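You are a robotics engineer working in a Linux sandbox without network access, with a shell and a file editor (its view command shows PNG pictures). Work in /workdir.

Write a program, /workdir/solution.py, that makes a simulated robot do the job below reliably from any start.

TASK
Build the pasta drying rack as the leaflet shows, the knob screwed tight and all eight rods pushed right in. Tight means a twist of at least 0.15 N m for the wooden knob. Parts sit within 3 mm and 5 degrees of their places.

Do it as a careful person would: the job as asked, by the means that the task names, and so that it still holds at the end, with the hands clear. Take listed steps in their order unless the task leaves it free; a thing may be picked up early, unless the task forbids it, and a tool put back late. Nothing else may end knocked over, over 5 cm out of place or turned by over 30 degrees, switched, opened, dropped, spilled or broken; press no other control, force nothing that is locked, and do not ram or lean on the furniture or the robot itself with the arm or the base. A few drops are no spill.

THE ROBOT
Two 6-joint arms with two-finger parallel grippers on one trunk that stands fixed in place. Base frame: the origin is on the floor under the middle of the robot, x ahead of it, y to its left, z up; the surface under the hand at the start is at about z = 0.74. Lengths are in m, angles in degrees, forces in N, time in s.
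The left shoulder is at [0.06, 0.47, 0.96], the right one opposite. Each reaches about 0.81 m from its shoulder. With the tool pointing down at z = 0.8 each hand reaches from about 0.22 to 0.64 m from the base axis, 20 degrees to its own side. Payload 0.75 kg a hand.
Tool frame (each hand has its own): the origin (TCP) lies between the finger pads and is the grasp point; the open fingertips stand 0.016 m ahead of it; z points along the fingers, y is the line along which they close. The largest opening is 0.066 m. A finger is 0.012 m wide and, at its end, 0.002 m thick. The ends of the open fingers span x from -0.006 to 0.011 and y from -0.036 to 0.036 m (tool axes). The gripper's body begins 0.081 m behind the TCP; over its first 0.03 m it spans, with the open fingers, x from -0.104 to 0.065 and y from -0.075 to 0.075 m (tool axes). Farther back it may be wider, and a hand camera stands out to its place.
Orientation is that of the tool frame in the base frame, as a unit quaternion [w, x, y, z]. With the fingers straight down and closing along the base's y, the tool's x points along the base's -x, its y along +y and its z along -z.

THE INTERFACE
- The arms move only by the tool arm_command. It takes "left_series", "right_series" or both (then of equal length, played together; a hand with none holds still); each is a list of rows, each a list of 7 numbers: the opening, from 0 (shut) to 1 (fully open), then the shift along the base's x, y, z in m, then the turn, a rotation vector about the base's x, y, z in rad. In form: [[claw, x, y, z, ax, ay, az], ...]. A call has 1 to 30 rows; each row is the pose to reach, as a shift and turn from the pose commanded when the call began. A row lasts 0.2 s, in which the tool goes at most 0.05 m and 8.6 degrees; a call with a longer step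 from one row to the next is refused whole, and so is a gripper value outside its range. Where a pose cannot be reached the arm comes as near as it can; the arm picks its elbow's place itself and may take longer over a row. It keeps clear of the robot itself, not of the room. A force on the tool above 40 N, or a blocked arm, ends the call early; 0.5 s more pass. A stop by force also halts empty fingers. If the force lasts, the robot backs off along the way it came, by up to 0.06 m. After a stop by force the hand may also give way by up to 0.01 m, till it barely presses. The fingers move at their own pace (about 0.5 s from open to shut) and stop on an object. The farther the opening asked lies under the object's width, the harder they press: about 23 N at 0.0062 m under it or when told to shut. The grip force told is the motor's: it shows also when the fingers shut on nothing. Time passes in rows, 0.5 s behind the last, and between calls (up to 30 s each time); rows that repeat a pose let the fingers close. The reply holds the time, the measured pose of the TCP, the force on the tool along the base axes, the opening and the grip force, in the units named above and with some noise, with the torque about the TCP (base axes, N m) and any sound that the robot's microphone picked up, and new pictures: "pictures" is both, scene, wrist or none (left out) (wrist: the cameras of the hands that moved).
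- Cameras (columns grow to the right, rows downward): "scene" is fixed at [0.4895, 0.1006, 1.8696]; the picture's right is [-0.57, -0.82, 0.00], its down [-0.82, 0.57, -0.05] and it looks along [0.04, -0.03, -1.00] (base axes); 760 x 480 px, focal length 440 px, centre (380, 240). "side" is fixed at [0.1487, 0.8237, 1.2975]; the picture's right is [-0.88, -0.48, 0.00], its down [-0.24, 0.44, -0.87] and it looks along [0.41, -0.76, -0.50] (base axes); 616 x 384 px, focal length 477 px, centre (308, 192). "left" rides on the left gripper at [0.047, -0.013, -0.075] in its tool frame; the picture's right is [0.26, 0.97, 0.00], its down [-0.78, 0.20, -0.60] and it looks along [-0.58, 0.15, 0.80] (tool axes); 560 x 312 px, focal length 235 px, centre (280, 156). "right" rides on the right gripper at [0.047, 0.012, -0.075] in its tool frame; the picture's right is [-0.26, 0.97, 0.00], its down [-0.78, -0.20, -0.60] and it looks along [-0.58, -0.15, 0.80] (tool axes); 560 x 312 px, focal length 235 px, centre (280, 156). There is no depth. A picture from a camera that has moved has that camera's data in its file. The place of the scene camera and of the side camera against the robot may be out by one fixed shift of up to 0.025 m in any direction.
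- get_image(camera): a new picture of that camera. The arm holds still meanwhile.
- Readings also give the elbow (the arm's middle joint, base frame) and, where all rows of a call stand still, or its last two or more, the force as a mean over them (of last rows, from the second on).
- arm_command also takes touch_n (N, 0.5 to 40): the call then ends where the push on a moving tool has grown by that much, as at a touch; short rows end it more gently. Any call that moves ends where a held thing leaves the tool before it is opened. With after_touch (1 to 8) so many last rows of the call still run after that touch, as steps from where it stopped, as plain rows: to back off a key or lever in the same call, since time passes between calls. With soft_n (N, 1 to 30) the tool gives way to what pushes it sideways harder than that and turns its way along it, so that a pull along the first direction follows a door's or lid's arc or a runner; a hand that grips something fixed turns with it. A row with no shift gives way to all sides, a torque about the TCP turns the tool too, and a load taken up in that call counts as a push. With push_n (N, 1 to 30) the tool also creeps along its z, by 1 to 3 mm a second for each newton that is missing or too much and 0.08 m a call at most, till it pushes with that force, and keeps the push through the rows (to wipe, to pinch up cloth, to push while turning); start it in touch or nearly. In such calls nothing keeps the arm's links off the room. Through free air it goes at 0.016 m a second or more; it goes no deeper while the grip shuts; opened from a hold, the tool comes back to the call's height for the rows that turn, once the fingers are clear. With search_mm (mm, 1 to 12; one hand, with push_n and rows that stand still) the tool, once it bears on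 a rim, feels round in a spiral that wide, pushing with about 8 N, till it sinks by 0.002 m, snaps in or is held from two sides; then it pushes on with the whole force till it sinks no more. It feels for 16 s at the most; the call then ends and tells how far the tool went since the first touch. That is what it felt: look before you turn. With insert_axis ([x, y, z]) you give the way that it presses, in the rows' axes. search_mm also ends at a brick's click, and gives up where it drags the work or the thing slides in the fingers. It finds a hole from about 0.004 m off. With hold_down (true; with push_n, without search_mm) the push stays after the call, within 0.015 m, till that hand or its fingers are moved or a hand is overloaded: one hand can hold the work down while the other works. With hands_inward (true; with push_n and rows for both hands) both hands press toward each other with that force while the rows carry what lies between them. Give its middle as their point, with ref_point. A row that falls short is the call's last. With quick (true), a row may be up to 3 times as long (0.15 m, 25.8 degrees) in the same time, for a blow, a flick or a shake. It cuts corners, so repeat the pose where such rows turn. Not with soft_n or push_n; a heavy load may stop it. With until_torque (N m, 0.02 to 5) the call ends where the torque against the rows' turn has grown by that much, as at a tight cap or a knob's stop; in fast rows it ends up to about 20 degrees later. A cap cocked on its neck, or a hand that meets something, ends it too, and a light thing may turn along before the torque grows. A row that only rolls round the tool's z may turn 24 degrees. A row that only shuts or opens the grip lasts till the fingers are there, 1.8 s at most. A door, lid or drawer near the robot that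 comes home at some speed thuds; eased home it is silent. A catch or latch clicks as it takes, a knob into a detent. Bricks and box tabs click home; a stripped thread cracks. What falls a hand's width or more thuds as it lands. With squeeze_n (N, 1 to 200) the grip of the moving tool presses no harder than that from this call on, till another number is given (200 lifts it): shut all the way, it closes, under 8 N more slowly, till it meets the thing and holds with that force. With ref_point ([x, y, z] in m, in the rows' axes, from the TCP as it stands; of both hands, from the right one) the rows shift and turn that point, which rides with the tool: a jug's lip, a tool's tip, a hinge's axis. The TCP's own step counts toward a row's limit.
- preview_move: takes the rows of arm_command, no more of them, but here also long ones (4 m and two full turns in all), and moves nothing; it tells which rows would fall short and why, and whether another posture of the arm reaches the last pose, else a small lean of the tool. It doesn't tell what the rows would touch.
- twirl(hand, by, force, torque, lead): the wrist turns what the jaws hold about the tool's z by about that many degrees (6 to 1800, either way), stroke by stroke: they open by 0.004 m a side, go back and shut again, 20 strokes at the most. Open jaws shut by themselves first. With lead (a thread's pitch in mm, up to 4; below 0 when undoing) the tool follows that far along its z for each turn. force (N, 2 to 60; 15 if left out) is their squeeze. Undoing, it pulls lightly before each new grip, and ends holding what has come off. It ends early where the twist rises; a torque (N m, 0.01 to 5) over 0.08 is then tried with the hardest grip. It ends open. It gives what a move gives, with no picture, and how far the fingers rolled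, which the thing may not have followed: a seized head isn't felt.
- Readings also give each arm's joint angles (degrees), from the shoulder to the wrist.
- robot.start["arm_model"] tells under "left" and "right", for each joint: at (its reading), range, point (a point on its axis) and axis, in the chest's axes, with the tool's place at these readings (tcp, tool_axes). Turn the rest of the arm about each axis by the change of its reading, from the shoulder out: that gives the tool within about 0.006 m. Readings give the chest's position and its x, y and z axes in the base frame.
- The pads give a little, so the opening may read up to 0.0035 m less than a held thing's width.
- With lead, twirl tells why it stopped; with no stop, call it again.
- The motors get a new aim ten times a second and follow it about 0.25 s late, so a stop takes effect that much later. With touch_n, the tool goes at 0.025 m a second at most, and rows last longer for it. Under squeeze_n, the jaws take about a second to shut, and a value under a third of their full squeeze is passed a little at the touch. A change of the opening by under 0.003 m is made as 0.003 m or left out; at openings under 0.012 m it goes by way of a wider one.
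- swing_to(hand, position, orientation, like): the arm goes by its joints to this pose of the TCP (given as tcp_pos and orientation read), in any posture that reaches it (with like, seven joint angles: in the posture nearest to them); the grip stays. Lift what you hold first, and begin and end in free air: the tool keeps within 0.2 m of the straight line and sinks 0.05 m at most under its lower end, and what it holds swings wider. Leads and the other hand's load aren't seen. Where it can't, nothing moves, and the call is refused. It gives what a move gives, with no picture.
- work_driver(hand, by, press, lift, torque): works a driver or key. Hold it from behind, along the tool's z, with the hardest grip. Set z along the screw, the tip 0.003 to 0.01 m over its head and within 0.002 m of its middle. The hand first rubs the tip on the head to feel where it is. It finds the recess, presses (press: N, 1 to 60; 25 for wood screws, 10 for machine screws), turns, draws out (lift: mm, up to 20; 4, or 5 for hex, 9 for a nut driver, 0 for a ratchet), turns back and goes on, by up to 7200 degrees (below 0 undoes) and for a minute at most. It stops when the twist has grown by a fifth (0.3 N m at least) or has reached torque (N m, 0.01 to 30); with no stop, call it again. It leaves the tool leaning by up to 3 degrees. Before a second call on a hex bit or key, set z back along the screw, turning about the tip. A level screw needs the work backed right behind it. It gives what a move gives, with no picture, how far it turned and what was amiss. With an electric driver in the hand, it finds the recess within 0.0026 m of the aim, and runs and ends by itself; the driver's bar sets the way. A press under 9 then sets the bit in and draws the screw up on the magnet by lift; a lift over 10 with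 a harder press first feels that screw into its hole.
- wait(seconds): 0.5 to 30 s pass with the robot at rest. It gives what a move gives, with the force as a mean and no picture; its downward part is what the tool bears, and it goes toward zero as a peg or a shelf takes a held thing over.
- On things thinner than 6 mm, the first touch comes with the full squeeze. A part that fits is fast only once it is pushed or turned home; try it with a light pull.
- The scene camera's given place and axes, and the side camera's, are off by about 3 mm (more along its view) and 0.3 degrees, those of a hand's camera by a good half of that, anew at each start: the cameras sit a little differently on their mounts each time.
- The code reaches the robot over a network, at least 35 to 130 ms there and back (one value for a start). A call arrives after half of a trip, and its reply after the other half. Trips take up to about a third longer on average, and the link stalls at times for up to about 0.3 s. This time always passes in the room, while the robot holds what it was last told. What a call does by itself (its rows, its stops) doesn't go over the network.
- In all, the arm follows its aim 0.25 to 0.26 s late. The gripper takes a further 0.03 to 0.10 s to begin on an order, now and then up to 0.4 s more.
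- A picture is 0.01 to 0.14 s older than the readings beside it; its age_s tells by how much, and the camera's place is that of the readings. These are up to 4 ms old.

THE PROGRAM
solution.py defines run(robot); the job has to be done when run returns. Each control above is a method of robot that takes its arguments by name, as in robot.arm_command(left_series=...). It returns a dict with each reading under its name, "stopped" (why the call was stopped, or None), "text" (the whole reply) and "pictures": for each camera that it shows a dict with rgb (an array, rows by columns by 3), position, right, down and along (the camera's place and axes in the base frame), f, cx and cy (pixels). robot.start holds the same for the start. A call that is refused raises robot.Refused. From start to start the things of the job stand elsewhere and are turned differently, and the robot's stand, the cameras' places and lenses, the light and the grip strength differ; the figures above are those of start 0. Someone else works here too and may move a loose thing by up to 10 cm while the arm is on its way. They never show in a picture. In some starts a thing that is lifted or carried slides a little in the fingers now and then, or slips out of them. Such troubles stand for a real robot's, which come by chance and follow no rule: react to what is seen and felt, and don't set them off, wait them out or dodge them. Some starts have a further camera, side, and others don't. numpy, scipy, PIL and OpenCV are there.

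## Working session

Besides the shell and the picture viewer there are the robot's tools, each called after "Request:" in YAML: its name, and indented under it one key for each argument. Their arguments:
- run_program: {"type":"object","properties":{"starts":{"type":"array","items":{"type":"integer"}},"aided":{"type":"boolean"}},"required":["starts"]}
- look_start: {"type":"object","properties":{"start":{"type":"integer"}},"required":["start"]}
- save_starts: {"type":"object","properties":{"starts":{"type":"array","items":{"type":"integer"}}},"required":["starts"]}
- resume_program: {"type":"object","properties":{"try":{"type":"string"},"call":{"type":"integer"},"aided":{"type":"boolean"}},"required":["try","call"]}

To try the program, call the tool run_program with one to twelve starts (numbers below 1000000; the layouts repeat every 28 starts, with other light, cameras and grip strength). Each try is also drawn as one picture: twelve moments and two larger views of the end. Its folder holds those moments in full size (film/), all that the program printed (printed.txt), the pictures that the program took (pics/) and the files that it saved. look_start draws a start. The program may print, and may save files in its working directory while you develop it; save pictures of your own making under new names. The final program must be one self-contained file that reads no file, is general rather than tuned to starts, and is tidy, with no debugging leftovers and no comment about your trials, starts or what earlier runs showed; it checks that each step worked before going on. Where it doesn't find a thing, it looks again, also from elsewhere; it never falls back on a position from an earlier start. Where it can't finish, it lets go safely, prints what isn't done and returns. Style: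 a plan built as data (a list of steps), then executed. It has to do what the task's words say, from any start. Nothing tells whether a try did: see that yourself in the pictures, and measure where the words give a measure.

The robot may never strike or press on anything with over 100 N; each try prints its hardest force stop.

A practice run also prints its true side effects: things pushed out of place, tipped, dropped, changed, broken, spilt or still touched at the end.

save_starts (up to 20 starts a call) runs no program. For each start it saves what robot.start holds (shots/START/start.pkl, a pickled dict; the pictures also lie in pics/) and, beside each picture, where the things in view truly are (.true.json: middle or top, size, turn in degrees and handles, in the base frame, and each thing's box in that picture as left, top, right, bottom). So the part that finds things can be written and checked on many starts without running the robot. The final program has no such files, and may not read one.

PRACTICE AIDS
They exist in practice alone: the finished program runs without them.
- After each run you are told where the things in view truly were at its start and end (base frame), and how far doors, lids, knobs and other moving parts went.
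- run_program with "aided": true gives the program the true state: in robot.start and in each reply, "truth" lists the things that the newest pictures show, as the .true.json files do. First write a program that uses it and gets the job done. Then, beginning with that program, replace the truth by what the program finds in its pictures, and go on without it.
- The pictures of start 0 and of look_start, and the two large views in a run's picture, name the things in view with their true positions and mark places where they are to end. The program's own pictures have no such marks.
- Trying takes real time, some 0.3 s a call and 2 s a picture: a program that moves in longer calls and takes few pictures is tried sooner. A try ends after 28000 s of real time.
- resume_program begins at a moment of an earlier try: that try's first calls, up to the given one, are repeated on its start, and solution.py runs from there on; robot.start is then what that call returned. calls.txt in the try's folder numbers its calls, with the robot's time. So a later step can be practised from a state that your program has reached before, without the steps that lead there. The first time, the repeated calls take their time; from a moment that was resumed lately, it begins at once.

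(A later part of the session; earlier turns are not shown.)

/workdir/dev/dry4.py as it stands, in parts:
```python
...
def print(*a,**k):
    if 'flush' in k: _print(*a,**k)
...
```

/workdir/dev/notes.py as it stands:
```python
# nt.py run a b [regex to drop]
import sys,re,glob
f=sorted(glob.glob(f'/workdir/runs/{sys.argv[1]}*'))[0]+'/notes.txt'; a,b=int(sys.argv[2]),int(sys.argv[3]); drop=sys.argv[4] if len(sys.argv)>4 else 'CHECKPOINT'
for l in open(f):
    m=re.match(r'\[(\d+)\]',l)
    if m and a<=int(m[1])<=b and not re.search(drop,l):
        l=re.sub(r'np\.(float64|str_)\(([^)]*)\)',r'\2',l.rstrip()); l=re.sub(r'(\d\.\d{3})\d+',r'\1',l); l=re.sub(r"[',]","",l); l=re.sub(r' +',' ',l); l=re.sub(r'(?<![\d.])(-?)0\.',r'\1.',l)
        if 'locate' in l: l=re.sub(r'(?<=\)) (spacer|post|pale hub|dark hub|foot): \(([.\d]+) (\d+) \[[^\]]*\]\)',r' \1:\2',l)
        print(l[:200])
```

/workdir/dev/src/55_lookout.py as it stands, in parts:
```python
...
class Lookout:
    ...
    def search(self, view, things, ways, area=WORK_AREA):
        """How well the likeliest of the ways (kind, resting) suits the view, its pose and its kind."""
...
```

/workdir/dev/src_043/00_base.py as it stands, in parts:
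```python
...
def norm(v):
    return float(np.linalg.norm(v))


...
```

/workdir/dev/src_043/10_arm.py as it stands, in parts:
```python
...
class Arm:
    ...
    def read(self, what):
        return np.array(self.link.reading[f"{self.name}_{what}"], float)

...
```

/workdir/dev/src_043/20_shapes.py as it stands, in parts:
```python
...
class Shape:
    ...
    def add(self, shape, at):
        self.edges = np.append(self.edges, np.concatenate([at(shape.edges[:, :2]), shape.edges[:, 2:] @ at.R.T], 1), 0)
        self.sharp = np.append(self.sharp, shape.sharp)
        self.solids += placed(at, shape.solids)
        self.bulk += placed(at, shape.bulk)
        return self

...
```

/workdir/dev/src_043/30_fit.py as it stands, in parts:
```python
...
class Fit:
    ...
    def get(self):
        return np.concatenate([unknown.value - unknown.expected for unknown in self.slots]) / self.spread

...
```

Request:
run_program:
  starts: [322,323,324,325,326,327,328,329,330,331,332,333]
  aided: true

```text
start 322: the program ran to its end; ended at 1592 s after 846 calls; force stops 0; side effects: none; picture: runs/043_start322/film.png
truly, at the start (base frame, m): marble foot middle [0.485, 0.013, 0.752], turned 47.0 degrees; square post middle [0.653, 0.185, 0.886], turned -82.0 degrees; pale hub middle [0.578, -0.17, 0.753], turned -136.0 degrees; green spacer middle [0.767, -0.397, 0.751], turned -157.0 degrees; dark hub middle [0.634, 0.378, 0.753], turned 22.0 degrees; rod middle [0.393, 0.356, 0.76], turned -58.0 degrees; rod middle [0.414, 0.323, 0.76], turned -58.0 degrees; rod middle [0.436, 0.289, 0.76], turned -58.0 degrees; rod middle [0.457, 0.255, 0.76], turned -58.0 degrees; rod middle [0.379, -0.161, 0.76], turned -76.0 degrees; rod middle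 [0.388, -0.199, 0.76], turned -76.0 degrees; rod middle [0.398, -0.238, 0.76], turned -76.0 degrees; rod middle [0.408, -0.277, 0.76], turned -76.0 degrees; wooden knob middle [0.618, -0.272, 0.755], turned -94.0 degrees; rod rest middle [0.393, -0.219, 0.749], turned -76.0 degrees; rod rest middle [0.425, 0.306, 0.749], turned -58.0 degrees
truly, at the end (base frame, m): marble foot middle [0.342, 0.092, 0.752], turned 46.0 degrees; square post middle [0.342, 0.092, 0.88], turned 136.0 degrees; pale hub middle [0.342, 0.091, 0.942], turned -45.0 degrees; green spacer middle [0.342, 0.092, 0.966], turned -135.0 degrees; dark hub middle [0.342, 0.091, 0.99], turned 0.0 degrees; rod middle [0.244, 0.09, 0.986], turned 90.0 degrees; rod middle [0.341, 0.19, 0.986], turned 1.0 degrees; rod middle [0.412, 0.161, 0.938], turned -44.0 degrees; rod middle [0.274, 0.162, 0.938], turned 44.0 degrees; rod middle [0.414, 0.024, 0.939], turned 46.0 degrees; rod middle [0.273, 0.022, 0.938], turned -38.0 degrees; rod middle [0.344, -0.007, 0.986], turned 0.0 degrees; rod middle [0.44, 0.091, 0.986], turned 83.0 degrees; wooden knob middle [0.342, 0.092, 1.018], turned -13.0 degrees; rod rest middle [0.423, 0.31, 0.749], turned -57.0 degrees
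The knob is down, with a twist of 0.32 N m as read at the wrist.
The rack is built.

start 323: the program ran to its end; ended at 1712 s after 901 calls; force stops 0; side effects: none; picture: runs/043_start323/film.png
truly, at the start (base frame, m): marble foot middle [0.613, -0.102, 0.752], turned 25.0 degrees; square post middle [0.693, 0.265, 0.886], turned -88.0 degrees; pale hub middle [0.48, -0.481, 0.753], turned 90.0 degrees; green spacer middle [0.404, -0.055, 0.751], turned -132.0 degrees; dark hub middle [0.56, 0.084, 0.753], turned 70.0 degrees; rod middle [0.396, 0.355, 0.76], turned -98.0 degrees; rod middle [0.391, 0.315, 0.76], turned -98.0 degrees; rod middle [0.385, 0.276, 0.76], turned -98.0 degrees; rod middle [0.379, 0.236, 0.76], turned -98.0 degrees; rod middle [0.428, -0.26, 0.76], turned -98.0 degrees; rod middle [0.422, -0.299, 0.76], turned -98.0 degrees; rod middle [0.417, -0.339, 0.76], turned -98.0 degrees; rod middle [0.411, -0.379, 0.76], turned -98.0 degrees; wooden knob middle [0.566, -0.472, 0.755], turned 167.0 degrees; rod rest middle [0.388, 0.296, 0.749], turned -98.0 degrees; rod rest middle [0.419, -0.319, 0.749], turned -98.0 degrees
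truly, at the end (base frame, m): marble foot middle [0.323, -0.075, 0.752], turned 7.0 degrees; square post middle [0.323, -0.075, 0.88], turned -173.0 degrees; pale hub middle [0.322, -0.075, 0.942], turned 97.0 degrees; green spacer middle [0.323, -0.075, 0.966], turned -173.0 degrees; dark hub middle [0.322, -0.075, 0.99], turned 52.0 degrees; rod middle [0.244, -0.016, 0.986], turned -128.0 degrees; rod middle [0.383, 0.002, 0.986], turned 143.0 degrees; rod middle [0.42, -0.063, 0.938], turned -174.0 degrees; rod middle [0.312, 0.023, 0.938], turned -173.0 degrees; rod middle [0.334, -0.173, 0.938], turned -173.0 degrees; rod middle [0.224, -0.087, 0.938], turned -75.0 degrees; rod middle [0.262, -0.153, 0.986], turned -39.0 degrees; rod middle [0.4, -0.136, 0.987], turned 51.0 degrees; wooden knob middle [0.323, -0.075, 1.018], turned -152.0 degrees; rod rest middle [0.419, -0.317, 0.749], turned -98.0 degrees; rod rest middle [0.387, 0.293, 0.749], turned -98.0 degrees
The knob is down, with a twist of 0.35 N m as read at the wrist.
The rack is built.

start 324: the program ran to its end; ended at 2043 s after 1034 calls; force stops 0; side effects: none; picture: runs/043_start324/film.png
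truly, at the start (base frame, m): marble foot middle [0.449, 0.121, 0.752], turned -176.0 degrees; square post middle [0.669, 0.37, 0.886], turned -112.0 degrees; pale hub middle [0.521, -0.156, 0.753], turned -179.0 degrees; green spacer middle [0.572, -0.075, 0.751], turned 160.0 degrees; dark hub middle [0.61, 0.215, 0.753], turned 159.0 degrees; rod middle [0.408, 0.422, 0.76], turned -118.0 degrees; rod middle [0.389, 0.387, 0.76], turned -118.0 degrees; rod middle [0.371, 0.351, 0.76], turned -118.0 degrees; rod middle [0.352, 0.316, 0.76], turned -118.0 degrees; rod middle [0.358, -0.154, 0.76], turned -82.0 degrees; rod middle [0.364, -0.193, 0.76], turned -82.0 degrees; rod middle [0.37, -0.233, 0.76], turned -82.0 degrees; rod middle [0.376, -0.272, 0.76], turned -82.0 degrees; wooden knob middle [0.716, -0.228, 0.755], turned 179.0 degrees; rod rest middle [0.367, -0.213, 0.749], turned -82.0 degrees; rod rest middle [0.38, 0.369, 0.749], turned -118.0 degrees
truly, at the end (base frame, m): marble foot middle [0.378, 0.149, 0.752], turned -179.0 degrees; square post middle [0.378, 0.149, 0.88], turned -179.0 degrees; pale hub middle [0.378, 0.149, 0.942], turned -179.0 degrees; green spacer middle [0.377, 0.15, 0.966], turned 91.0 degrees; dark hub middle [0.378, 0.149, 0.99], turned 46.0 degrees; rod middle [0.307, 0.218, 0.986], turned -133.0 degrees; rod middle [0.477, 0.151, 0.938], turned -179.0 degrees; rod middle [0.375, 0.248, 0.938], turned -170.0 degrees; rod middle [0.279, 0.147, 0.938], turned -82.0 degrees; rod middle [0.38, 0.051, 0.938], turned -180.0 degrees; rod middle [0.447, 0.079, 0.986], turned 38.0 degrees; rod middle [0.447, 0.219, 0.987], turned -43.0 degrees; rod middle [0.31, 0.078, 0.987], turned 139.0 degrees; wooden knob middle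 [0.378, 0.149, 1.018], turned -21.0 degrees; rod rest middle [0.38, 0.369, 0.749], turned -118.0 degrees
Mishap in the step 'bring the foot within reach': the foot did not come along.
The knob is down, with a twist of 0.35 N m as read at the wrist.
The rack is built.

start 325: the program ran to its end; ended at 1607 s after 844 calls; force stops 0; side effects: none; picture: runs/043_start325/film.png
truly, at the start (base frame, m): marble foot middle [0.533, 0.077, 0.752], turned 148.0 degrees; square post middle [0.77, 0.233, 0.886], turned -63.0 degrees; pale hub middle [0.479, -0.084, 0.753], turned 88.0 degrees; green spacer middle [0.755, -0.407, 0.751], turned -179.0 degrees; dark hub middle [0.756, 0.415, 0.753], turned -125.0 degrees; rod middle [0.504, 0.405, 0.76], turned -89.0 degrees; rod middle [0.504, 0.365, 0.76], turned -89.0 degrees; rod middle [0.504, 0.325, 0.76], turned -89.0 degrees; rod middle [0.505, 0.285, 0.76], turned -89.0 degrees; rod middle [0.507, -0.219, 0.76], turned -126.0 degrees; rod middle [0.483, -0.251, 0.76], turned -126.0 degrees; rod middle [0.46, -0.283, 0.76], turned -126.0 degrees; rod middle [0.436, -0.315, 0.76], turned -126.0 degrees; wooden knob middle [0.689, -0.371, 0.755], turned -85.0 degrees; rod rest middle [0.471, -0.267, 0.749], turned -126.0 degrees; rod rest middle [0.504, 0.345, 0.749], turned -89.0 degrees
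truly, at the end (base frame, m): marble foot middle [0.343, 0.09, 0.752], turned 146.0 degrees; square post middle [0.344, 0.091, 0.88], turned 146.0 degrees; pale hub middle [0.344, 0.091, 0.942], turned 146.0 degrees; green spacer middle [0.344, 0.09, 0.966], turned -124.0 degrees; dark hub middle [0.344, 0.091, 0.99], turned -169.0 degrees; rod middle [0.441, 0.108, 0.986], turned 101.0 degrees; rod middle [0.327, 0.188, 0.986], turned -170.0 degrees; rod middle [0.263, 0.147, 0.938], turned -133.0 degrees; rod middle [0.399, 0.172, 0.938], turned 146.0 degrees; rod middle [0.289, 0.009, 0.938], turned 146.0 degrees; rod middle [0.426, 0.037, 0.938], turned -124.0 degrees; rod middle [0.362, -0.006, 0.986], turned 11.0 degrees; rod middle [0.247, 0.071, 0.987], turned 102.0 degrees; wooden knob middle [0.344, 0.091, 1.018], turned -6.0 degrees; rod rest middle [0.504, 0.341, 0.749], turned -90.0 degrees
The knob is down, with a twist of 0.31 N m as read at the wrist.
Mishap in the step 'push rod 2 into the dark hub': the right arm was stopped in row 12 (right hand): the held thing left the tool.
The rack is built.

start 326: the program ran to its end; ended at 1718 s after 915 calls; force stops 0; side effects: none; picture: runs/043_start326/film.png
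truly, at the start (base frame, m): marble foot middle [0.529, -0.018, 0.752], turned 21.0 degrees; square post middle [0.643, 0.297, 0.886], turned -89.0 degrees; pale hub middle [0.775, -0.366, 0.753], turned -133.0 degrees; green spacer middle [0.657, -0.326, 0.751], turned -4.0 degrees; dark hub middle [0.542, 0.161, 0.753], turned 46.0 degrees; rod middle [0.459, 0.394, 0.76], turned -101.0 degrees; rod middle [0.452, 0.355, 0.76], turned -101.0 degrees; rod middle [0.444, 0.316, 0.76], turned -101.0 degrees; rod middle [0.437, 0.276, 0.76], turned -101.0 degrees; rod middle [0.461, -0.211, 0.76], turned -98.0 degrees; rod middle [0.456, -0.251, 0.76], turned -98.0 degrees; rod middle [0.45, -0.291, 0.76], turned -98.0 degrees; rod middle [0.445, -0.33, 0.76], turned -98.0 degrees; wooden knob middle [0.438, -0.401, 0.755], turned -66.0 degrees; rod rest middle [0.453, -0.271, 0.749], turned -98.0 degrees; rod rest middle [0.448, 0.335, 0.749], turned -101.0 degrees
truly, at the end (base frame, m): marble foot middle [0.324, 0.072, 0.752], turned 26.0 degrees; square post middle [0.323, 0.072, 0.88], turned -64.0 degrees; pale hub middle [0.323, 0.072, 0.942], turned -154.0 degrees; green spacer middle [0.323, 0.072, 0.966], turned 26.0 degrees; dark hub middle [0.324, 0.072, 0.99], turned -109.0 degrees; rod middle [0.231, 0.105, 0.986], turned -109.0 degrees; rod middle [0.358, 0.164, 0.986], turned 160.0 degrees; rod middle [0.412, 0.115, 0.938], turned 116.0 degrees; rod middle [0.282, 0.161, 0.938], turned -155.0 degrees; rod middle [0.368, -0.015, 0.938], turned -154.0 degrees; rod middle [0.235, 0.029, 0.938], turned 116.0 degrees; rod middle [0.289, -0.02, 0.986], turned 160.0 degrees; rod middle [0.416, 0.04, 0.987], turned 70.0 degrees; wooden knob middle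 [0.323, 0.072, 1.018], turned -98.0 degrees; rod rest middle [0.448, 0.333, 0.749], turned -101.0 degrees
The knob is down, with a twist of 0.30 N m as read at the wrist.
The rack is built.

start 327: the program ran to its end; ended at 1585 s after 797 calls; force stops 0; side effects: none; picture: runs/043_start327/film.png
truly, at the start (base frame, m): marble foot middle [0.444, -0.04, 0.752], turned 20.0 degrees; square post middle [0.695, 0.266, 0.886], turned -56.0 degrees; pale hub middle [0.545, -0.466, 0.753], turned 135.0 degrees; green spacer middle [0.58, -0.104, 0.751], turned 108.0 degrees; dark hub middle [0.486, 0.482, 0.753], turned -96.0 degrees; rod middle [0.376, 0.358, 0.76], turned -95.0 degrees; rod middle [0.373, 0.318, 0.76], turned -95.0 degrees; rod middle [0.37, 0.278, 0.76], turned -95.0 degrees; rod middle [0.367, 0.238, 0.76], turned -95.0 degrees; rod middle [0.429, -0.234, 0.76], turned -103.0 degrees; rod middle [0.42, -0.273, 0.76], turned -103.0 degrees; rod middle [0.411, -0.312, 0.76], turned -103.0 degrees; rod middle [0.402, -0.351, 0.76], turned -103.0 degrees; wooden knob middle [0.65, -0.469, 0.755], turned 132.0 degrees; rod rest middle [0.416, -0.293, 0.749], turned -103.0 degrees; rod rest middle [0.372, 0.298, 0.749], turned -95.0 degrees
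truly, at the end (base frame, m): marble foot middle [0.321, -0.08, 0.752], turned 18.0 degrees; square post middle [0.32, -0.08, 0.88], turned -72.0 degrees; pale hub middle [0.32, -0.08, 0.942], turned 108.0 degrees; green spacer middle [0.32, -0.08, 0.966], turned 108.0 degrees; dark hub middle [0.32, -0.08, 0.99], turned -27.0 degrees; rod middle [0.233, -0.035, 0.986], turned -120.0 degrees; rod middle [0.365, 0.008, 0.986], turned 154.0 degrees; rod middle [0.414, -0.051, 0.938], turned 100.0 degrees; rod middle [0.291, 0.014, 0.938], turned 18.0 degrees; rod middle [0.352, -0.173, 0.938], turned 19.0 degrees; rod middle [0.227, -0.112, 0.938], turned -63.0 degrees; rod middle [0.277, -0.168, 0.986], turned 154.0 degrees; rod middle [0.408, -0.124, 0.987], turned -118.0 degrees; wooden knob middle [0.32, -0.08, 1.018], turned -161.0 degrees; rod rest middle [0.372, 0.301, 0.749], turned -95.0 degrees; rod rest middle [0.414, -0.298, 0.749], turned -102.0 degrees
The knob is down, with a twist of 0.30 N m as read at the wrist.
The rack is built.

start 328: the program ran to its end; ended at 1626 s after 814 calls; force stops 0; side effects: none; picture: runs/043_start328/film.png
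truly, at the start (base frame, m): marble foot middle [0.593, 0.069, 0.752], turned 126.0 degrees; square post middle [0.687, 0.383, 0.886], turned -83.0 degrees; pale hub middle [0.376, 0.037, 0.753], turned 38.0 degrees; green spacer middle [0.435, -0.039, 0.751], turned -24.0 degrees; dark hub middle [0.766, 0.534, 0.753], turned 119.0 degrees; rod middle [0.469, 0.388, 0.76], turned -105.0 degrees; rod middle [0.458, 0.349, 0.76], turned -105.0 degrees; rod middle [0.447, 0.311, 0.76], turned -105.0 degrees; rod middle [0.437, 0.272, 0.76], turned -105.0 degrees; rod middle [0.545, -0.156, 0.76], turned -93.0 degrees; rod middle [0.542, -0.195, 0.76], turned -93.0 degrees; rod middle [0.54, -0.235, 0.76], turned -93.0 degrees; rod middle [0.537, -0.275, 0.76], turned -93.0 degrees; wooden knob middle [0.674, -0.316, 0.755], turned -82.0 degrees; rod rest middle [0.453, 0.33, 0.749], turned -105.0 degrees; rod rest middle [0.541, -0.215, 0.749], turned -93.0 degrees
truly, at the end (base frame, m): marble foot middle [0.335, 0.092, 0.752], turned 119.0 degrees; square post middle [0.335, 0.092, 0.88], turned -61.0 degrees; pale hub middle [0.335, 0.091, 0.942], turned -151.0 degrees; green spacer middle [0.335, 0.091, 0.966], turned -60.0 degrees; dark hub middle [0.335, 0.092, 0.99], turned -16.0 degrees; rod middle [0.24, 0.118, 0.986], turned -106.0 degrees; rod middle [0.362, 0.187, 0.986], turned 164.0 degrees; rod middle [0.422, 0.138, 0.938], turned 119.0 degrees; rod middle [0.289, 0.179, 0.938], turned -159.0 degrees; rod middle [0.384, 0.006, 0.938], turned 29.0 degrees; rod middle [0.248, 0.045, 0.938], turned -61.0 degrees; rod middle [0.31, -0.003, 0.986], turned -15.0 degrees; rod middle [0.43, 0.065, 0.987], turned 69.0 degrees; wooden knob middle [0.335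, 0.092, 1.018], turned -84.0 degrees; rod rest middle [0.453, 0.33, 0.749], turned -106.0 degrees
The knob is down, with a twist of 0.29 N m as read at the wrist.
The rack is built.

start 329: the program ran to its end; ended at 1919 s after 1004 calls; force stops 0; side effects: none; picture: runs/043_start329/film.png
truly, at the start (base frame, m): marble foot middle [0.454, 0.031, 0.752], turned 100.0 degrees; square post middle [0.661, 0.225, 0.886], turned -106.0 degrees; pale hub middle [0.608, 0.029, 0.753], turned -100.0 degrees; green spacer middle [0.551, -0.506, 0.751], turned -32.0 degrees; dark hub middle [0.686, 0.336, 0.753], turned -12.0 degrees; rod middle [0.412, 0.3, 0.76], turned -86.0 degrees; rod middle [0.415, 0.26, 0.76], turned -86.0 degrees; rod middle [0.418, 0.22, 0.76], turned -86.0 degrees; rod middle [0.421, 0.181, 0.76], turned -86.0 degrees; rod middle [0.545, -0.185, 0.76], turned -79.0 degrees; rod middle [0.553, -0.224, 0.76], turned -79.0 degrees; rod middle [0.561, -0.264, 0.76], turned -79.0 degrees; rod middle [0.569, -0.303, 0.76], turned -79.0 degrees; wooden knob middle [0.622, -0.526, 0.755], turned 140.0 degrees; rod rest middle [0.417, 0.24, 0.749], turned -86.0 degrees; rod rest middle [0.557, -0.244, 0.749], turned -79.0 degrees
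truly, at the end (base frame, m): marble foot middle [0.32, -0.078, 0.752], turned 90.0 degrees; square post middle [0.321, -0.078, 0.88], turned -180.0 degrees; pale hub middle [0.32, -0.078, 0.942], turned 180.0 degrees; green spacer middle [0.32, -0.078, 0.966], turned -90.0 degrees; dark hub middle [0.32, -0.079, 0.99], turned -45.0 degrees; rod middle [0.389, -0.008, 0.986], turned -43.0 degrees; rod middle [0.251, -0.009, 0.986], turned 43.0 degrees; rod middle [0.222, -0.079, 0.938], turned 90.0 degrees; rod middle [0.319, 0.021, 0.938], turned -7.0 degrees; rod middle [0.319, -0.177, 0.938], turned 0.0 degrees; rod middle [0.419, -0.078, 0.938], turned -1.0 degrees; rod middle [0.391, -0.147, 0.986], turned 45.0 degrees; rod middle [0.251, -0.148, 0.988], turned -44.0 degrees; wooden knob middle [0.321, -0.078, 1.018], turned 165.0 degrees
The knob is down, with a twist of 0.45 N m as read at the wrist.
Mishap in the step 'push rod 1 into the pale hub': the left arm was stopped in row 12 (left hand): the held thing left the tool.
The rack is built.

start 330: the program ran to its end; ended at 1983 s after 1028 calls; force stops 0; side effects: none; picture: runs/043_start330/film.png
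truly, at the start (base frame, m): marble foot middle [0.401, -0.042, 0.752], turned -22.0 degrees; square post middle [0.663, 0.269, 0.886], turned -65.0 degrees; pale hub middle [0.645, -0.372, 0.753], turned -170.0 degrees; green spacer middle [0.509, -0.438, 0.751], turned -67.0 degrees; dark hub middle [0.436, 0.164, 0.753], turned -155.0 degrees; rod middle [0.451, 0.363, 0.76], turned -87.0 degrees; rod middle [0.453, 0.323, 0.76], turned -87.0 degrees; rod middle [0.455, 0.283, 0.76], turned -87.0 degrees; rod middle [0.458, 0.244, 0.76], turned -87.0 degrees; rod middle [0.419, -0.238, 0.76], turned -70.0 degrees; rod middle [0.433, -0.275, 0.76], turned -70.0 degrees; rod middle [0.447, -0.313, 0.76], turned -70.0 degrees; rod middle [0.461, -0.35, 0.76], turned -70.0 degrees; wooden knob middle [0.75, -0.425, 0.755], turned 118.0 degrees; rod rest middle [0.44, -0.294, 0.749], turned -70.0 degrees; rod rest middle [0.454, 0.303, 0.749], turned -87.0 degrees
truly, at the end (base frame, m): marble foot middle [0.314, -0.075, 0.752], turned -23.0 degrees; square post middle [0.314, -0.075, 0.88], turned 157.0 degrees; pale hub middle [0.314, -0.075, 0.942], turned -115.0 degrees; green spacer middle [0.314, -0.075, 0.966], turned 156.0 degrees; dark hub middle [0.313, -0.075, 0.99], turned 111.0 degrees; rod middle [0.406, -0.041, 0.986], turned 111.0 degrees; rod middle [0.281, 0.018, 0.986], turned -160.0 degrees; rod middle [0.226, -0.031, 0.938], turned -123.0 degrees; rod middle [0.358, 0.013, 0.938], turned 154.0 degrees; rod middle [0.27, -0.163, 0.938], turned -34.0 degrees; rod middle [0.403, -0.116, 0.938], turned 64.0 degrees; rod middle [0.349, -0.167, 0.986], turned 21.0 degrees; rod middle [0.222, -0.11, 0.988], turned -68.0 degrees; wooden knob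 middle [0.314, -0.075, 1.018], turned 176.0 degrees; rod rest middle [0.455, 0.301, 0.749], turned -86.0 degrees; rod rest middle [0.437, -0.285, 0.749], turned -69.0 degrees
Mishap in the step 'slide the pale hub onto the post': the right arm was stopped in row 8 (right hand): the held thing left the tool.
The knob is down, with a twist of 0.37 N m as read at the wrist.
Mishap in the step 'push rod 4 into the pale hub': the right arm was stopped in row 12 (right hand): the held thing left the tool.
The rack is built.

start 331: the program ran to its end; ended at 1925 s after 948 calls; force stops 0; side effects: none; picture: runs/043_start331/film.png
truly, at the start (base frame, m): marble foot middle [0.45, 0.012, 0.752], turned 103.0 degrees; square post middle [0.651, 0.288, 0.886], turned -78.0 degrees; pale hub middle [0.678, -0.143, 0.753], turned -133.0 degrees; green spacer middle [0.547, -0.187, 0.751], turned 98.0 degrees; dark hub middle [0.637, 0.054, 0.753], turned 122.0 degrees; rod middle [0.509, 0.388, 0.76], turned -118.0 degrees; rod middle [0.491, 0.352, 0.76], turned -118.0 degrees; rod middle [0.472, 0.317, 0.76], turned -118.0 degrees; rod middle [0.453, 0.281, 0.76], turned -118.0 degrees; rod middle [0.398, -0.135, 0.76], turned -110.0 degrees; rod middle [0.384, -0.172, 0.76], turned -110.0 degrees; rod middle [0.371, -0.21, 0.76], turned -110.0 degrees; rod middle [0.357, -0.248, 0.76], turned -110.0 degrees; wooden knob middle [0.601, -0.346, 0.755], turned 19.0 degrees; rod rest middle [0.377, -0.191, 0.749], turned -110.0 degrees; rod rest middle [0.481, 0.334, 0.749], turned -118.0 degrees
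truly, at the end (base frame, m): marble foot middle [0.318, 0.072, 0.752], turned 105.0 degrees; square post middle [0.318, 0.072, 0.88], turned -165.0 degrees; pale hub middle [0.318, 0.072, 0.942], turned -77.0 degrees; green spacer middle [0.318, 0.073, 0.966], turned 104.0 degrees; dark hub middle [0.318, 0.072, 0.99], turned 59.0 degrees; rod middle [0.233, 0.122, 0.986], turned -122.0 degrees; rod middle [0.368, 0.157, 0.986], turned 149.0 degrees; rod middle [0.414, 0.092, 0.938], turned 102.0 degrees; rod middle [0.298, 0.169, 0.938], turned -168.0 degrees; rod middle [0.341, -0.023, 0.938], turned 13.0 degrees; rod middle [0.222, 0.051, 0.939], turned 105.0 degrees; rod middle [0.265, -0.011, 0.987], turned 147.0 degrees; rod middle [0.402, 0.022, 0.987], turned 59.0 degrees; wooden knob middle [0.318, 0.072, 1.018], turned 101.0 degrees; rod rest middle [0.48, 0.333, 0.749], turned -118.0 degrees
Mishap in the step 'slide the pale hub onto the post': the pale hub is not where it was.
The knob is down, with a twist of 0.41 N m as read at the wrist.
The rack is built.

start 332: the program ran to its end; ended at 692 s after 274 calls; force stops 0; side effects: none; picture: runs/043_start332/film.png
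truly, at the start (base frame, m): marble foot middle [0.514, -0.046, 0.752], turned -21.0 degrees; square post middle [0.665, 0.252, 0.886], turned -81.0 degrees; pale hub middle [0.576, -0.317, 0.753], turned 83.0 degrees; green spacer middle [0.688, -0.347, 0.751], turned 89.0 degrees; dark hub middle [0.434, 0.142, 0.753], turned -133.0 degrees; rod middle [0.436, 0.378, 0.76], turned -80.0 degrees; rod middle [0.443, 0.338, 0.76], turned -80.0 degrees; rod middle [0.45, 0.299, 0.76], turned -80.0 degrees; rod middle [0.457, 0.259, 0.76], turned -80.0 degrees; rod middle [0.392, -0.212, 0.76], turned -82.0 degrees; rod middle [0.398, -0.251, 0.76], turned -82.0 degrees; rod middle [0.403, -0.291, 0.76], turned -82.0 degrees; rod middle [0.408, -0.331, 0.76], turned -82.0 degrees; wooden knob middle [0.492, -0.422, 0.755], turned -115.0 degrees; rod rest middle [0.4, -0.271, 0.749], turned -82.0 degrees; rod rest middle [0.446, 0.318, 0.749], turned -80.0 degrees
truly, at the end (base frame, m): marble foot middle [0.321, -0.076, 0.752], turned -26.0 degrees; square post middle [0.32, -0.076, 0.88], turned 154.0 degrees; pale hub middle [0.32, -0.076, 0.942], turned -26.0 degrees; green spacer middle [0.783, -0.339, 0.751], turned 102.0 degrees; dark hub middle [0.434, 0.142, 0.753], turned -133.0 degrees; rod middle [0.436, 0.378, 0.76], turned -80.0 degrees; rod middle [0.443, 0.338, 0.76], turned -80.0 degrees; rod middle [0.45, 0.299, 0.76], turned -80.0 degrees; rod middle [0.457, 0.259, 0.76], turned -80.0 degrees; rod middle [0.392, -0.212, 0.76], turned -82.0 degrees; rod middle [0.398, -0.251, 0.76], turned -82.0 degrees; rod middle [0.403, -0.291, 0.76], turned -82.0 degrees; rod middle [0.408, -0.331, 0.76], turned -82.0 degrees; wooden knob middle [0.492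, -0.422, 0.755], turned -115.0 degrees; rod rest middle [0.446, 0.318, 0.749], turned -80.0 degrees; rod rest middle [0.4, -0.271, 0.749], turned -82.0 degrees
Mishap in the step 'slide the spacer onto the post': the fingers did not close on the spacer.
Mishap in the step 'slide the spacer onto the post': the spacer is out of reach.
Mishap in the step 'slide the spacer onto the post': the spacer is out of reach.
Mishap in the step 'slide the spacer onto the post': the spacer is out of reach.
Mishap in the step 'slide the spacer onto the post': the spacer is out of reach.
Mishap in the step 'slide the spacer onto the post': the spacer is out of reach.
Not done: slide the spacer onto the post; slide the dark hub onto the post; set the knob on the post; screw the knob tight; push rod 1 into the pale hub; push rod 2 into the pale hub; push rod 3 into the pale hub; push rod 4 into the pale hub; push rod 1 into the dark hub; push rod 2 into the dark hub; push rod 3 into the dark hub; push rod 4 into the dark hub; check rod 1 of the pale hub; check rod 1 of the dark hub; check rod 3 of the pale hub; check rod 3 of the dark hub; check rod 2 of the pale hub; check rod 2 of the dark hub; check rod 4 of the pale hub; check rod 4 of the dark hub.

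start 333: the program ran to its end; ended at 1939 s after 974 calls; force stops 0; side effects: none; picture: runs/043_start333/film.png
truly, at the start (base frame, m): marble foot middle [0.468, -0.093, 0.752], turned 90.0 degrees; square post middle [0.523, 0.127, 0.886], turned -100.0 degrees; pale hub middle [0.696, -0.38, 0.753], turned 151.0 degrees; green spacer middle [0.651, -0.152, 0.751], turned -2.0 degrees; dark hub middle [0.657, 0.267, 0.753], turned -88.0 degrees; rod middle [0.493, 0.353, 0.76], turned -110.0 degrees; rod middle [0.479, 0.315, 0.76], turned -110.0 degrees; rod middle [0.465, 0.278, 0.76], turned -110.0 degrees; rod middle [0.451, 0.24, 0.76], turned -110.0 degrees; rod middle [0.429, -0.244, 0.76], turned -107.0 degrees; rod middle [0.418, -0.283, 0.76], turned -107.0 degrees; rod middle [0.406, -0.321, 0.76], turned -107.0 degrees; rod middle [0.395, -0.359, 0.76], turned -107.0 degrees; wooden knob middle [0.51, -0.454, 0.755], turned -35.0 degrees; post holder middle [0.523, 0.127, 0.755], turned -100.0 degrees; rod rest middle [0.412, -0.302, 0.749], turned -107.0 degrees
truly, at the end (base frame, m): marble foot middle [0.293, -0.068, 0.752], turned 91.0 degrees; square post middle [0.293, -0.068, 0.88], turned -89.0 degrees; pale hub middle [0.293, -0.068, 0.942], turned -179.0 degrees; green spacer middle [0.293, -0.068, 0.966], turned 91.0 degrees; dark hub middle [0.293, -0.068, 0.99], turned -134.0 degrees; rod middle [0.363, 0.001, 0.986], turned 135.0 degrees; rod middle [0.222, 0.0, 0.986], turned -134.0 degrees; rod middle [0.195, -0.071, 0.938], turned -88.0 degrees; rod middle [0.294, 0.031, 0.938], turned -180.0 degrees; rod middle [0.293, -0.166, 0.938], turned -180.0 degrees; rod middle [0.391, -0.063,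 0.938], turned 92.0 degrees; rod middle [0.362, -0.137, 0.986], turned -137.0 degrees; rod middle [0.225, -0.138, 0.987], turned 137.0 degrees; wooden knob middle [0.293, -0.068, 1.018], turned -35.0 degrees; rod rest middle [0.413, -0.299, 0.749], turned -106.0 degrees; rod rest middle [0.471, 0.294, 0.749], turned -111.0 degrees
Mishap in the step 'slide the dark hub onto the post': the left arm was stopped in row 8 (left hand): the held thing left the tool.
The knob is down, with a twist of 0.31 N m as read at the wrist.
Mishap in the step 'push rod 2 into the pale hub': the rod 5 is not in its place.
The rack is built.
```

```bash
cd /workdir; python3 dev/notes.py 043_start332 0 3000 'CHECKPOINT|vantage|misfit|enter|pushed|gauge|shortfall|lasting|\] rest' | awk '/STEP slide the spacer/{f=1} f{print; n++} n>45{exit}' | cut -c1-200
```

```text
[174] STEP slide the spacer onto the post 398.4 70
[175] review spacer 1.81
[175] review knob 1.6
[175] fetch spacer .3 right [-4. -. 23.83] 30
[179] locate [right] 1.5 {spacer: (.65 69 [1.0 -1.1 -1.7 .1 .1 -.1])}
[179] locate [right] 4 {spacer: (.66 70 [.6 -1.1 -1.8 .1 -.1 -.3])}
[180] settle 0 [-.61 -2.84 .58]
[181] locate [right] 1.5 {spacer: (.13 16 [-.8 1.2 -.1 -.0 -.0 1.5])}
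[181] locate [right] 4 {spacer: (.16 19 [18.2 8.0 .1 -.0 .0 6.9])}
[186] settle 2 [ .91 -1.59 .65]
[187] locate [right] .7 {spacer: (.12 19 [-.5 -.4 -.0 .0 -.0 -.6])}
[188] closed spacer .0 15.5 [1.85 1.15 .15] ([.783 -.339 .751] 102.0 0)
[189] TROUBLE the fingers did not close on the spacer
[199] review foot 1.68
[199] review spacer .23
[199] review dark hub 1.78
[199] review knob 1.6
[200] search scene [(spacer 1.78 [.784 -.338 .74]) (spacer 1.47 [.778 -.322 .754])]
[200] search scene [(spacer 1.14 [.784 -.338 .74]) (spacer .81 [.229 -.097 .754])]
[200] search scene [(spacer 1.14 [.784 -.338 .74]) (spacer .81 [.229 -.097 .754])]
[203] search right [(spacer 1.41 [.784 -.338 .74]) (spacer 1.29 [.792 -.336 .754])]
[207] search right [(spacer 1.37 [.784 -.337 .74])]
[207] search right [(spacer 1.12 [.78 -.346 .754])]
[207] search right [(spacer 1.39 [.783 -.34 .74])]
[207] search right [(spacer 1.22 [.771 -.338 .754])]
[207] locate [right right] 6 {spacer: (.75 122 [2.4 -.8 -3.5 -.7 1.7 .3])}
[207] locate [right right] 6 {spacer: (.74 121 [2.1 -1.5 -3.1 -.6 1.9 -.8])}
[207] locate [right right] 6 {spacer: (.45 74 [4.6 -2.7 -5.9 1.7 -1.5 -2.8])}
[207] locate [right right] 6 {spacer: (.76 123 [3.7 .5 -3.6 -.7 1.5 .6])}
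[207] locate [right right] 6 {spacer: (.47 77 [7.7 11.5 -4.3 .4 .2 9.0])}
[207] scrutinise 6 [(82 .76 2 25) (80 .75 2 22) (80 .74 2 17) (34 .47 90 -77) (31 .45 89 100)]
[207] locate [right right] 4 {spacer: (.75 123 [-.0 .0 -.0 -.0 .2 .1])}
[207] locate [right right] 4 {spacer: (.75 123 [.3 -.2 -.4 -.0 .0 .0])}
[207] locate [right right] 4 {spacer: (.75 122 [-.0 -.0 -.0 -.0 .1 -.0])}
[207] locate [right right] 4 {spacer: (.46 76 [-.0 .0 .1 -.2 .5 .4])}
[207] scrutinise 4 [(81 .75 2 22) (81 .75 2 23) (81 .75 2 17) (35 .46 90 -77)]
[207] locate [right right] 2 {spacer: (.75 122 [-.1 .0 .1 .1 -.1 -.1])}
[207] locate [right right] 2 {spacer: (.74 121 [.0 .0 -.0 -.0 .1 .0])}
[207] scrutinise 2 [(81 .75 2 20) (80 .74 2 22)]
[207] scrutinised spacer True 2 [.787 -.339 .747] 2 ([.783 -.339 .751] 102.0 0)
[208] review foot 1.71
[208] review spacer 1.73
[208] review dark hub 1.77
[208] review knob 1.6
[208] shift spacer
[208] TROUBLE the spacer is out of reachException ignored on flushing sys.stdout:
BrokenPipeError: [Errno 32] Broken pipe
```

```bash
cd /workdir; python3 dev/notes.py 043_start333 0 3000 'CHECKPOINT|settle|lasting|\] rest|search|locate' | awk '/STEP push rod 2 into the pale/{f=1} f{print; n++} n>40{exit}' | cut -c1-200
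```

```text
[438] STEP push rod 2 into the pale hub 875.5 141
[438] fetch rod 5 .0 right [-8.32 . 22.26] 20
[441] ends rod 5 -9 1.1 False
[443] ends rod 5 -10 1.4 False
[446] closed rod 5 10.6 32.7 [-.15 .89 -.86] ([.429 -.244 .76] -107.0 90)
[450] vantage left 1.6 ([.0 .0 .0] 78 7 179 .3 False)
[455] ends rod 5 -13 5.0 False
[455] misfit 26.6 4.5 2.2 44 ([.292 -.221 .94] -180.0 90) ([.293 -.068 .88] -89.0 0)
[458] misfit 3.5 .6 .3 21 ([.294 -.198 .947] -179.0 92) ([.293 -.068 .88] -89.0 0)
[461] enter 0 True -9.4 .8 .7 -4.4 ([.295 -.185 .946] -179.0 92) ([.293 -.068 .88] -89.0 0)
[464] pushed [-3.17 1.1 .43] -1.2 ([.294 -.171 .945] -179.0 92) ([.293 -.066 .88] -89.0 1)
[467] pushed [-6.63 .67 2.43] -2.3 ([.295 -.168 .947] -179.0 93) ([.293 -.066 .88] -89.0 1)
[470] pushed [-9.89 .93 .97] -.8 ([.296 -.164 .943] -179.0 90) ([.294 -.066 .88] -89.0 1)
[480] vantage right 2.6 ([.0 .3] False 25 202 .0 False)
[482] gauge rod 5 .69 .9 97.1
[482] gauge rod 5 .69 .9 97.1
[482] shortfall rod 5 [-.81 .09 2.79] False ([.295 -.175 .928] -179.0 80) ([.293 -.068 .942] -179.0 0)
[485] vantage left 1.9 ([.0 .1] False 12 179 .5 False)
[491] vantage left 4.0 ([.2 .1] False 7 193 .9 False)
[500] closed rod 5 10.6 32.7 [ 1.84 -.08 -.52] ([.294 -.176 .928] -180.0 80)
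[505] pushed [-6.46 1.23 1.98] -5.0 ([.295 -.17 .935] -179.0 84) ([.293 -.064 .88] -89.0 2)
[510] pushed [-8.74 1.8 3.61] -5.0 ([.295 -.168 .937] -179.0 85) ([.294 -.064 .88] -89.0 2)
[515] pushed [-9.33 3.25 .85] -5.0 ([.298 -.168 .936] -178.0 85) ([.294 -.064 .88] -89.0 2)
[520] pushed [-12.12 5.1 2.35] -5.0 ([.3 -.165 .939] -178.0 86) ([.296 -.062 .881] -89.0 3)
[528] vantage right 2.6 ([.0 .2] False 37 174 .0 False)
[533] vantage left 1.8 ([.0 .1] False 12 180 .5 False)
[536] TROUBLE the rod 5 is not in its place
[543] review foot 1.35
[550] scrutinise 6 [(97 .83 76 87) (95 .82 76 87) (91 .83 76 87) (83 .81 77 87) (53 .57 83 -95)]
[550] scrutinise 4 [(97 .82 76 87) (97 .83 76 87) (97 .82 76 87) (95 .82 76 87)]
[550] scrutinise 2 [(99 .83 76 87) (98 .83 76 87)]
[550] scrutinised rod 5 True 2 [.296 -.161 .764] 76 ([.294 -.164 .765] 177.0 76)
[550] fetch rod 5 .9 right [-17.92 .08 -25.32] 35
[553] ends rod 5 3 .3 False
[555] ends rod 5 3 .3 False
[561] closed rod 5 10.6 33.0 [-6. .71 -8.92] ([.294 -.163 .765] 177.0 76)
[565] vantage left 3.1 ([.0 .1 .0] 107 6 178 .3 False)
[570] ends rod 5 -2 .6 False
[570] misfit 22.9 2.0 2.5 40 ([.296 -.205 .942] -179.0 90) ([.293 -.068 .88] -89.0 0)
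[573] misfit 4.4 1.1 .7 21 ([.295 -.186 .946] 180.0 92) ([.293 -.068 .88] -89.0 0)
[584] misfit 4.3 .8 .2 21 ([.295 -.186 .946] 179.0 92) ([.293 -.068 .88] -89.0 0)
```

```bash
cd /workdir; cat > /tmp/t.py <<'EOF'
import glob,pickle,os,re,numpy as np
SH=np.array([(0.06,0.47),(0.06,-0.47)])
d=lambda p:np.linalg.norm(SH-np.array(p[:2]),axis=1).min()
n=0
for r in sorted(glob.glob('/workdir/runs/0[2-4]*')):
    if not os.path.exists(r+'/log.pkl') or not os.path.exists(r+'/notes.txt'): continue
    T=open(r+'/notes.txt').read()
    if 'find the parts' not in T or not re.search('not where it was|did not close|has been moved|did not come along',T): n+='find the parts' in T; continue
    n+=1
    try: L=pickle.load(open(r+'/log.pkl','rb'))
    except Exception: continue
    first={}; done=set()
    for i,(nm,k,x) in enumerate(L):
        for t in x.get('truth',[]):
            if t['name'] in('rod','rod rest','leaflet') or t['name'] in done: continue
            c=np.array(t['centre'])
            if t['name'] not in first: first[t['name']]=c
            f=first[t['name']]
            if np.linalg.norm(c-f)>.004:
                done.add(t['name'])
                near=min(np.linalg.norm(np.array(x.get(h+'_tcp_pos',(9,9,9)))-c) for h in('left','right'))
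                if abs(c[2]-f[2])<.001 and np.linalg.norm(c-f)>.035 and (near>.05): print(r[-12:],i,t['name'],f[:2],c[:2],'moved',round(np.linalg.norm(c-f),3),'reach',round(d(f),3),'->',round(d(c),3),flush=True)
print(n)
EOF
timeout 560 python3 /tmp/t.py
```

```text
031_start112 216 wooden knob [ 0.765 -0.37 ] [ 0.861 -0.394] moved 0.099 reach 0.712 -> 0.805
031_start135 140 green spacer [ 0.547 -0.187] [ 0.64  -0.212] moved 0.096 reach 0.563 -> 0.635
032_start159 47 marble foot [ 0.444 -0.04 ] [ 0.406 -0.008] moved 0.05 reach 0.577 -> 0.577
032_start164 48 marble foot [ 0.514 -0.046] [ 0.557 -0.088] moved 0.06 reach 0.621 -> 0.627
033_start171 69 marble foot [0.565 0.003] [0.586 0.082] moved 0.082 reach 0.688 -> 0.654
033_start185 48 marble foot [0.533 0.077] [0.471 0.138] moved 0.087 reach 0.615 -> 0.528
033_start187 47 marble foot [ 0.444 -0.04 ] [ 0.498 -0.027] moved 0.056 reach 0.577 -> 0.623
034_start206 180 pale hub [ 0.534 -0.144] [ 0.509 -0.077] moved 0.072 reach 0.575 -> 0.597
034_start209 46 marble foot [0.529 0.175] [0.571 0.203] moved 0.05 reach 0.554 -> 0.577
035_start224 49 marble foot [0.481 0.09 ] [0.442 0.009] moved 0.09 reach 0.567 -> 0.599
035_start226 159 green spacer [ 0.643 -0.374] [ 0.577 -0.33 ] moved 0.079 reach 0.591 -> 0.536
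035_start229 218 green spacer [ 0.513 -0.135] [ 0.554 -0.085] moved 0.065 reach 0.563 -> 0.626
036_start243 144 pale hub [ 0.545 -0.466] [ 0.575 -0.412] moved 0.062 reach 0.485 -> 0.518
037_start251 43 dark hub [0.458 0.154] [0.4   0.158] moved 0.058 reach 0.508 -> 0.461
037_start253 50 marble foot [0.53  0.115] [0.53 0.02] moved 0.095 reach 0.589 -> 0.651
037_start254 189 dark hub [0.522 0.425] [0.435 0.461] moved 0.094 reach 0.464 -> 0.375
037_start258 236 wooden knob [ 0.682 -0.478] [ 0.637 -0.451] moved 0.052 reach 0.622 -> 0.577
038_start262 47 marble foot [0.506 0.003] [0.5   0.054] moved 0.051 reach 0.646 -> 0.606
038_start266 213 dark hub [0.634 0.378] [0.598 0.329] moved 0.061 reach 0.581 -> 0.556
039_start277 194 dark hub [0.657 0.266] [0.716 0.235] moved 0.067 reach 0.631 -> 0.697
039_start279 66 marble foot [ 0.511 -0.006] [ 0.568 -0.022] moved 0.059 reach 0.647 -> 0.677
040_start284 49 marble foot [ 0.531 -0.014] [ 0.597 -0.04 ] moved 0.071 reach 0.656 -> 0.688
040_start285 139 pale hub [ 0.41  -0.186] [ 0.421 -0.111] moved 0.076 reach 0.451 -> 0.509
040_start291 48 marble foot [0.579 0.044] [0.497 0.037] moved 0.082 reach 0.671 -> 0.615
040_start294 48 marble foot [0.485 0.013] [0.501 0.073] moved 0.062 reach 0.624 -> 0.593
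041_start302 46 marble foot [ 0.401 -0.042] [ 0.356 -0.089] moved 0.065 reach 0.547 -> 0.482
042_start300 46 pale hub [0.376 0.037] [ 0.36  -0.017] moved 0.056 reach 0.536 -> 0.543
042_start304 47 marble foot [ 0.514 -0.046] [ 0.418 -0.061] moved 0.097 reach 0.621 -> 0.544
043_start324 47 marble foot [0.449 0.121] [0.378 0.149] moved 0.076 reach 0.523 -> 0.452
043_start331 138 pale hub [ 0.678 -0.143] [ 0.671 -0.079] moved 0.064 reach 0.699 -> 0.725
043_start332 180 green spacer [ 0.688 -0.347] [ 0.783 -0.339] moved 0.095 reach 0.64 -> 0.735
162
```

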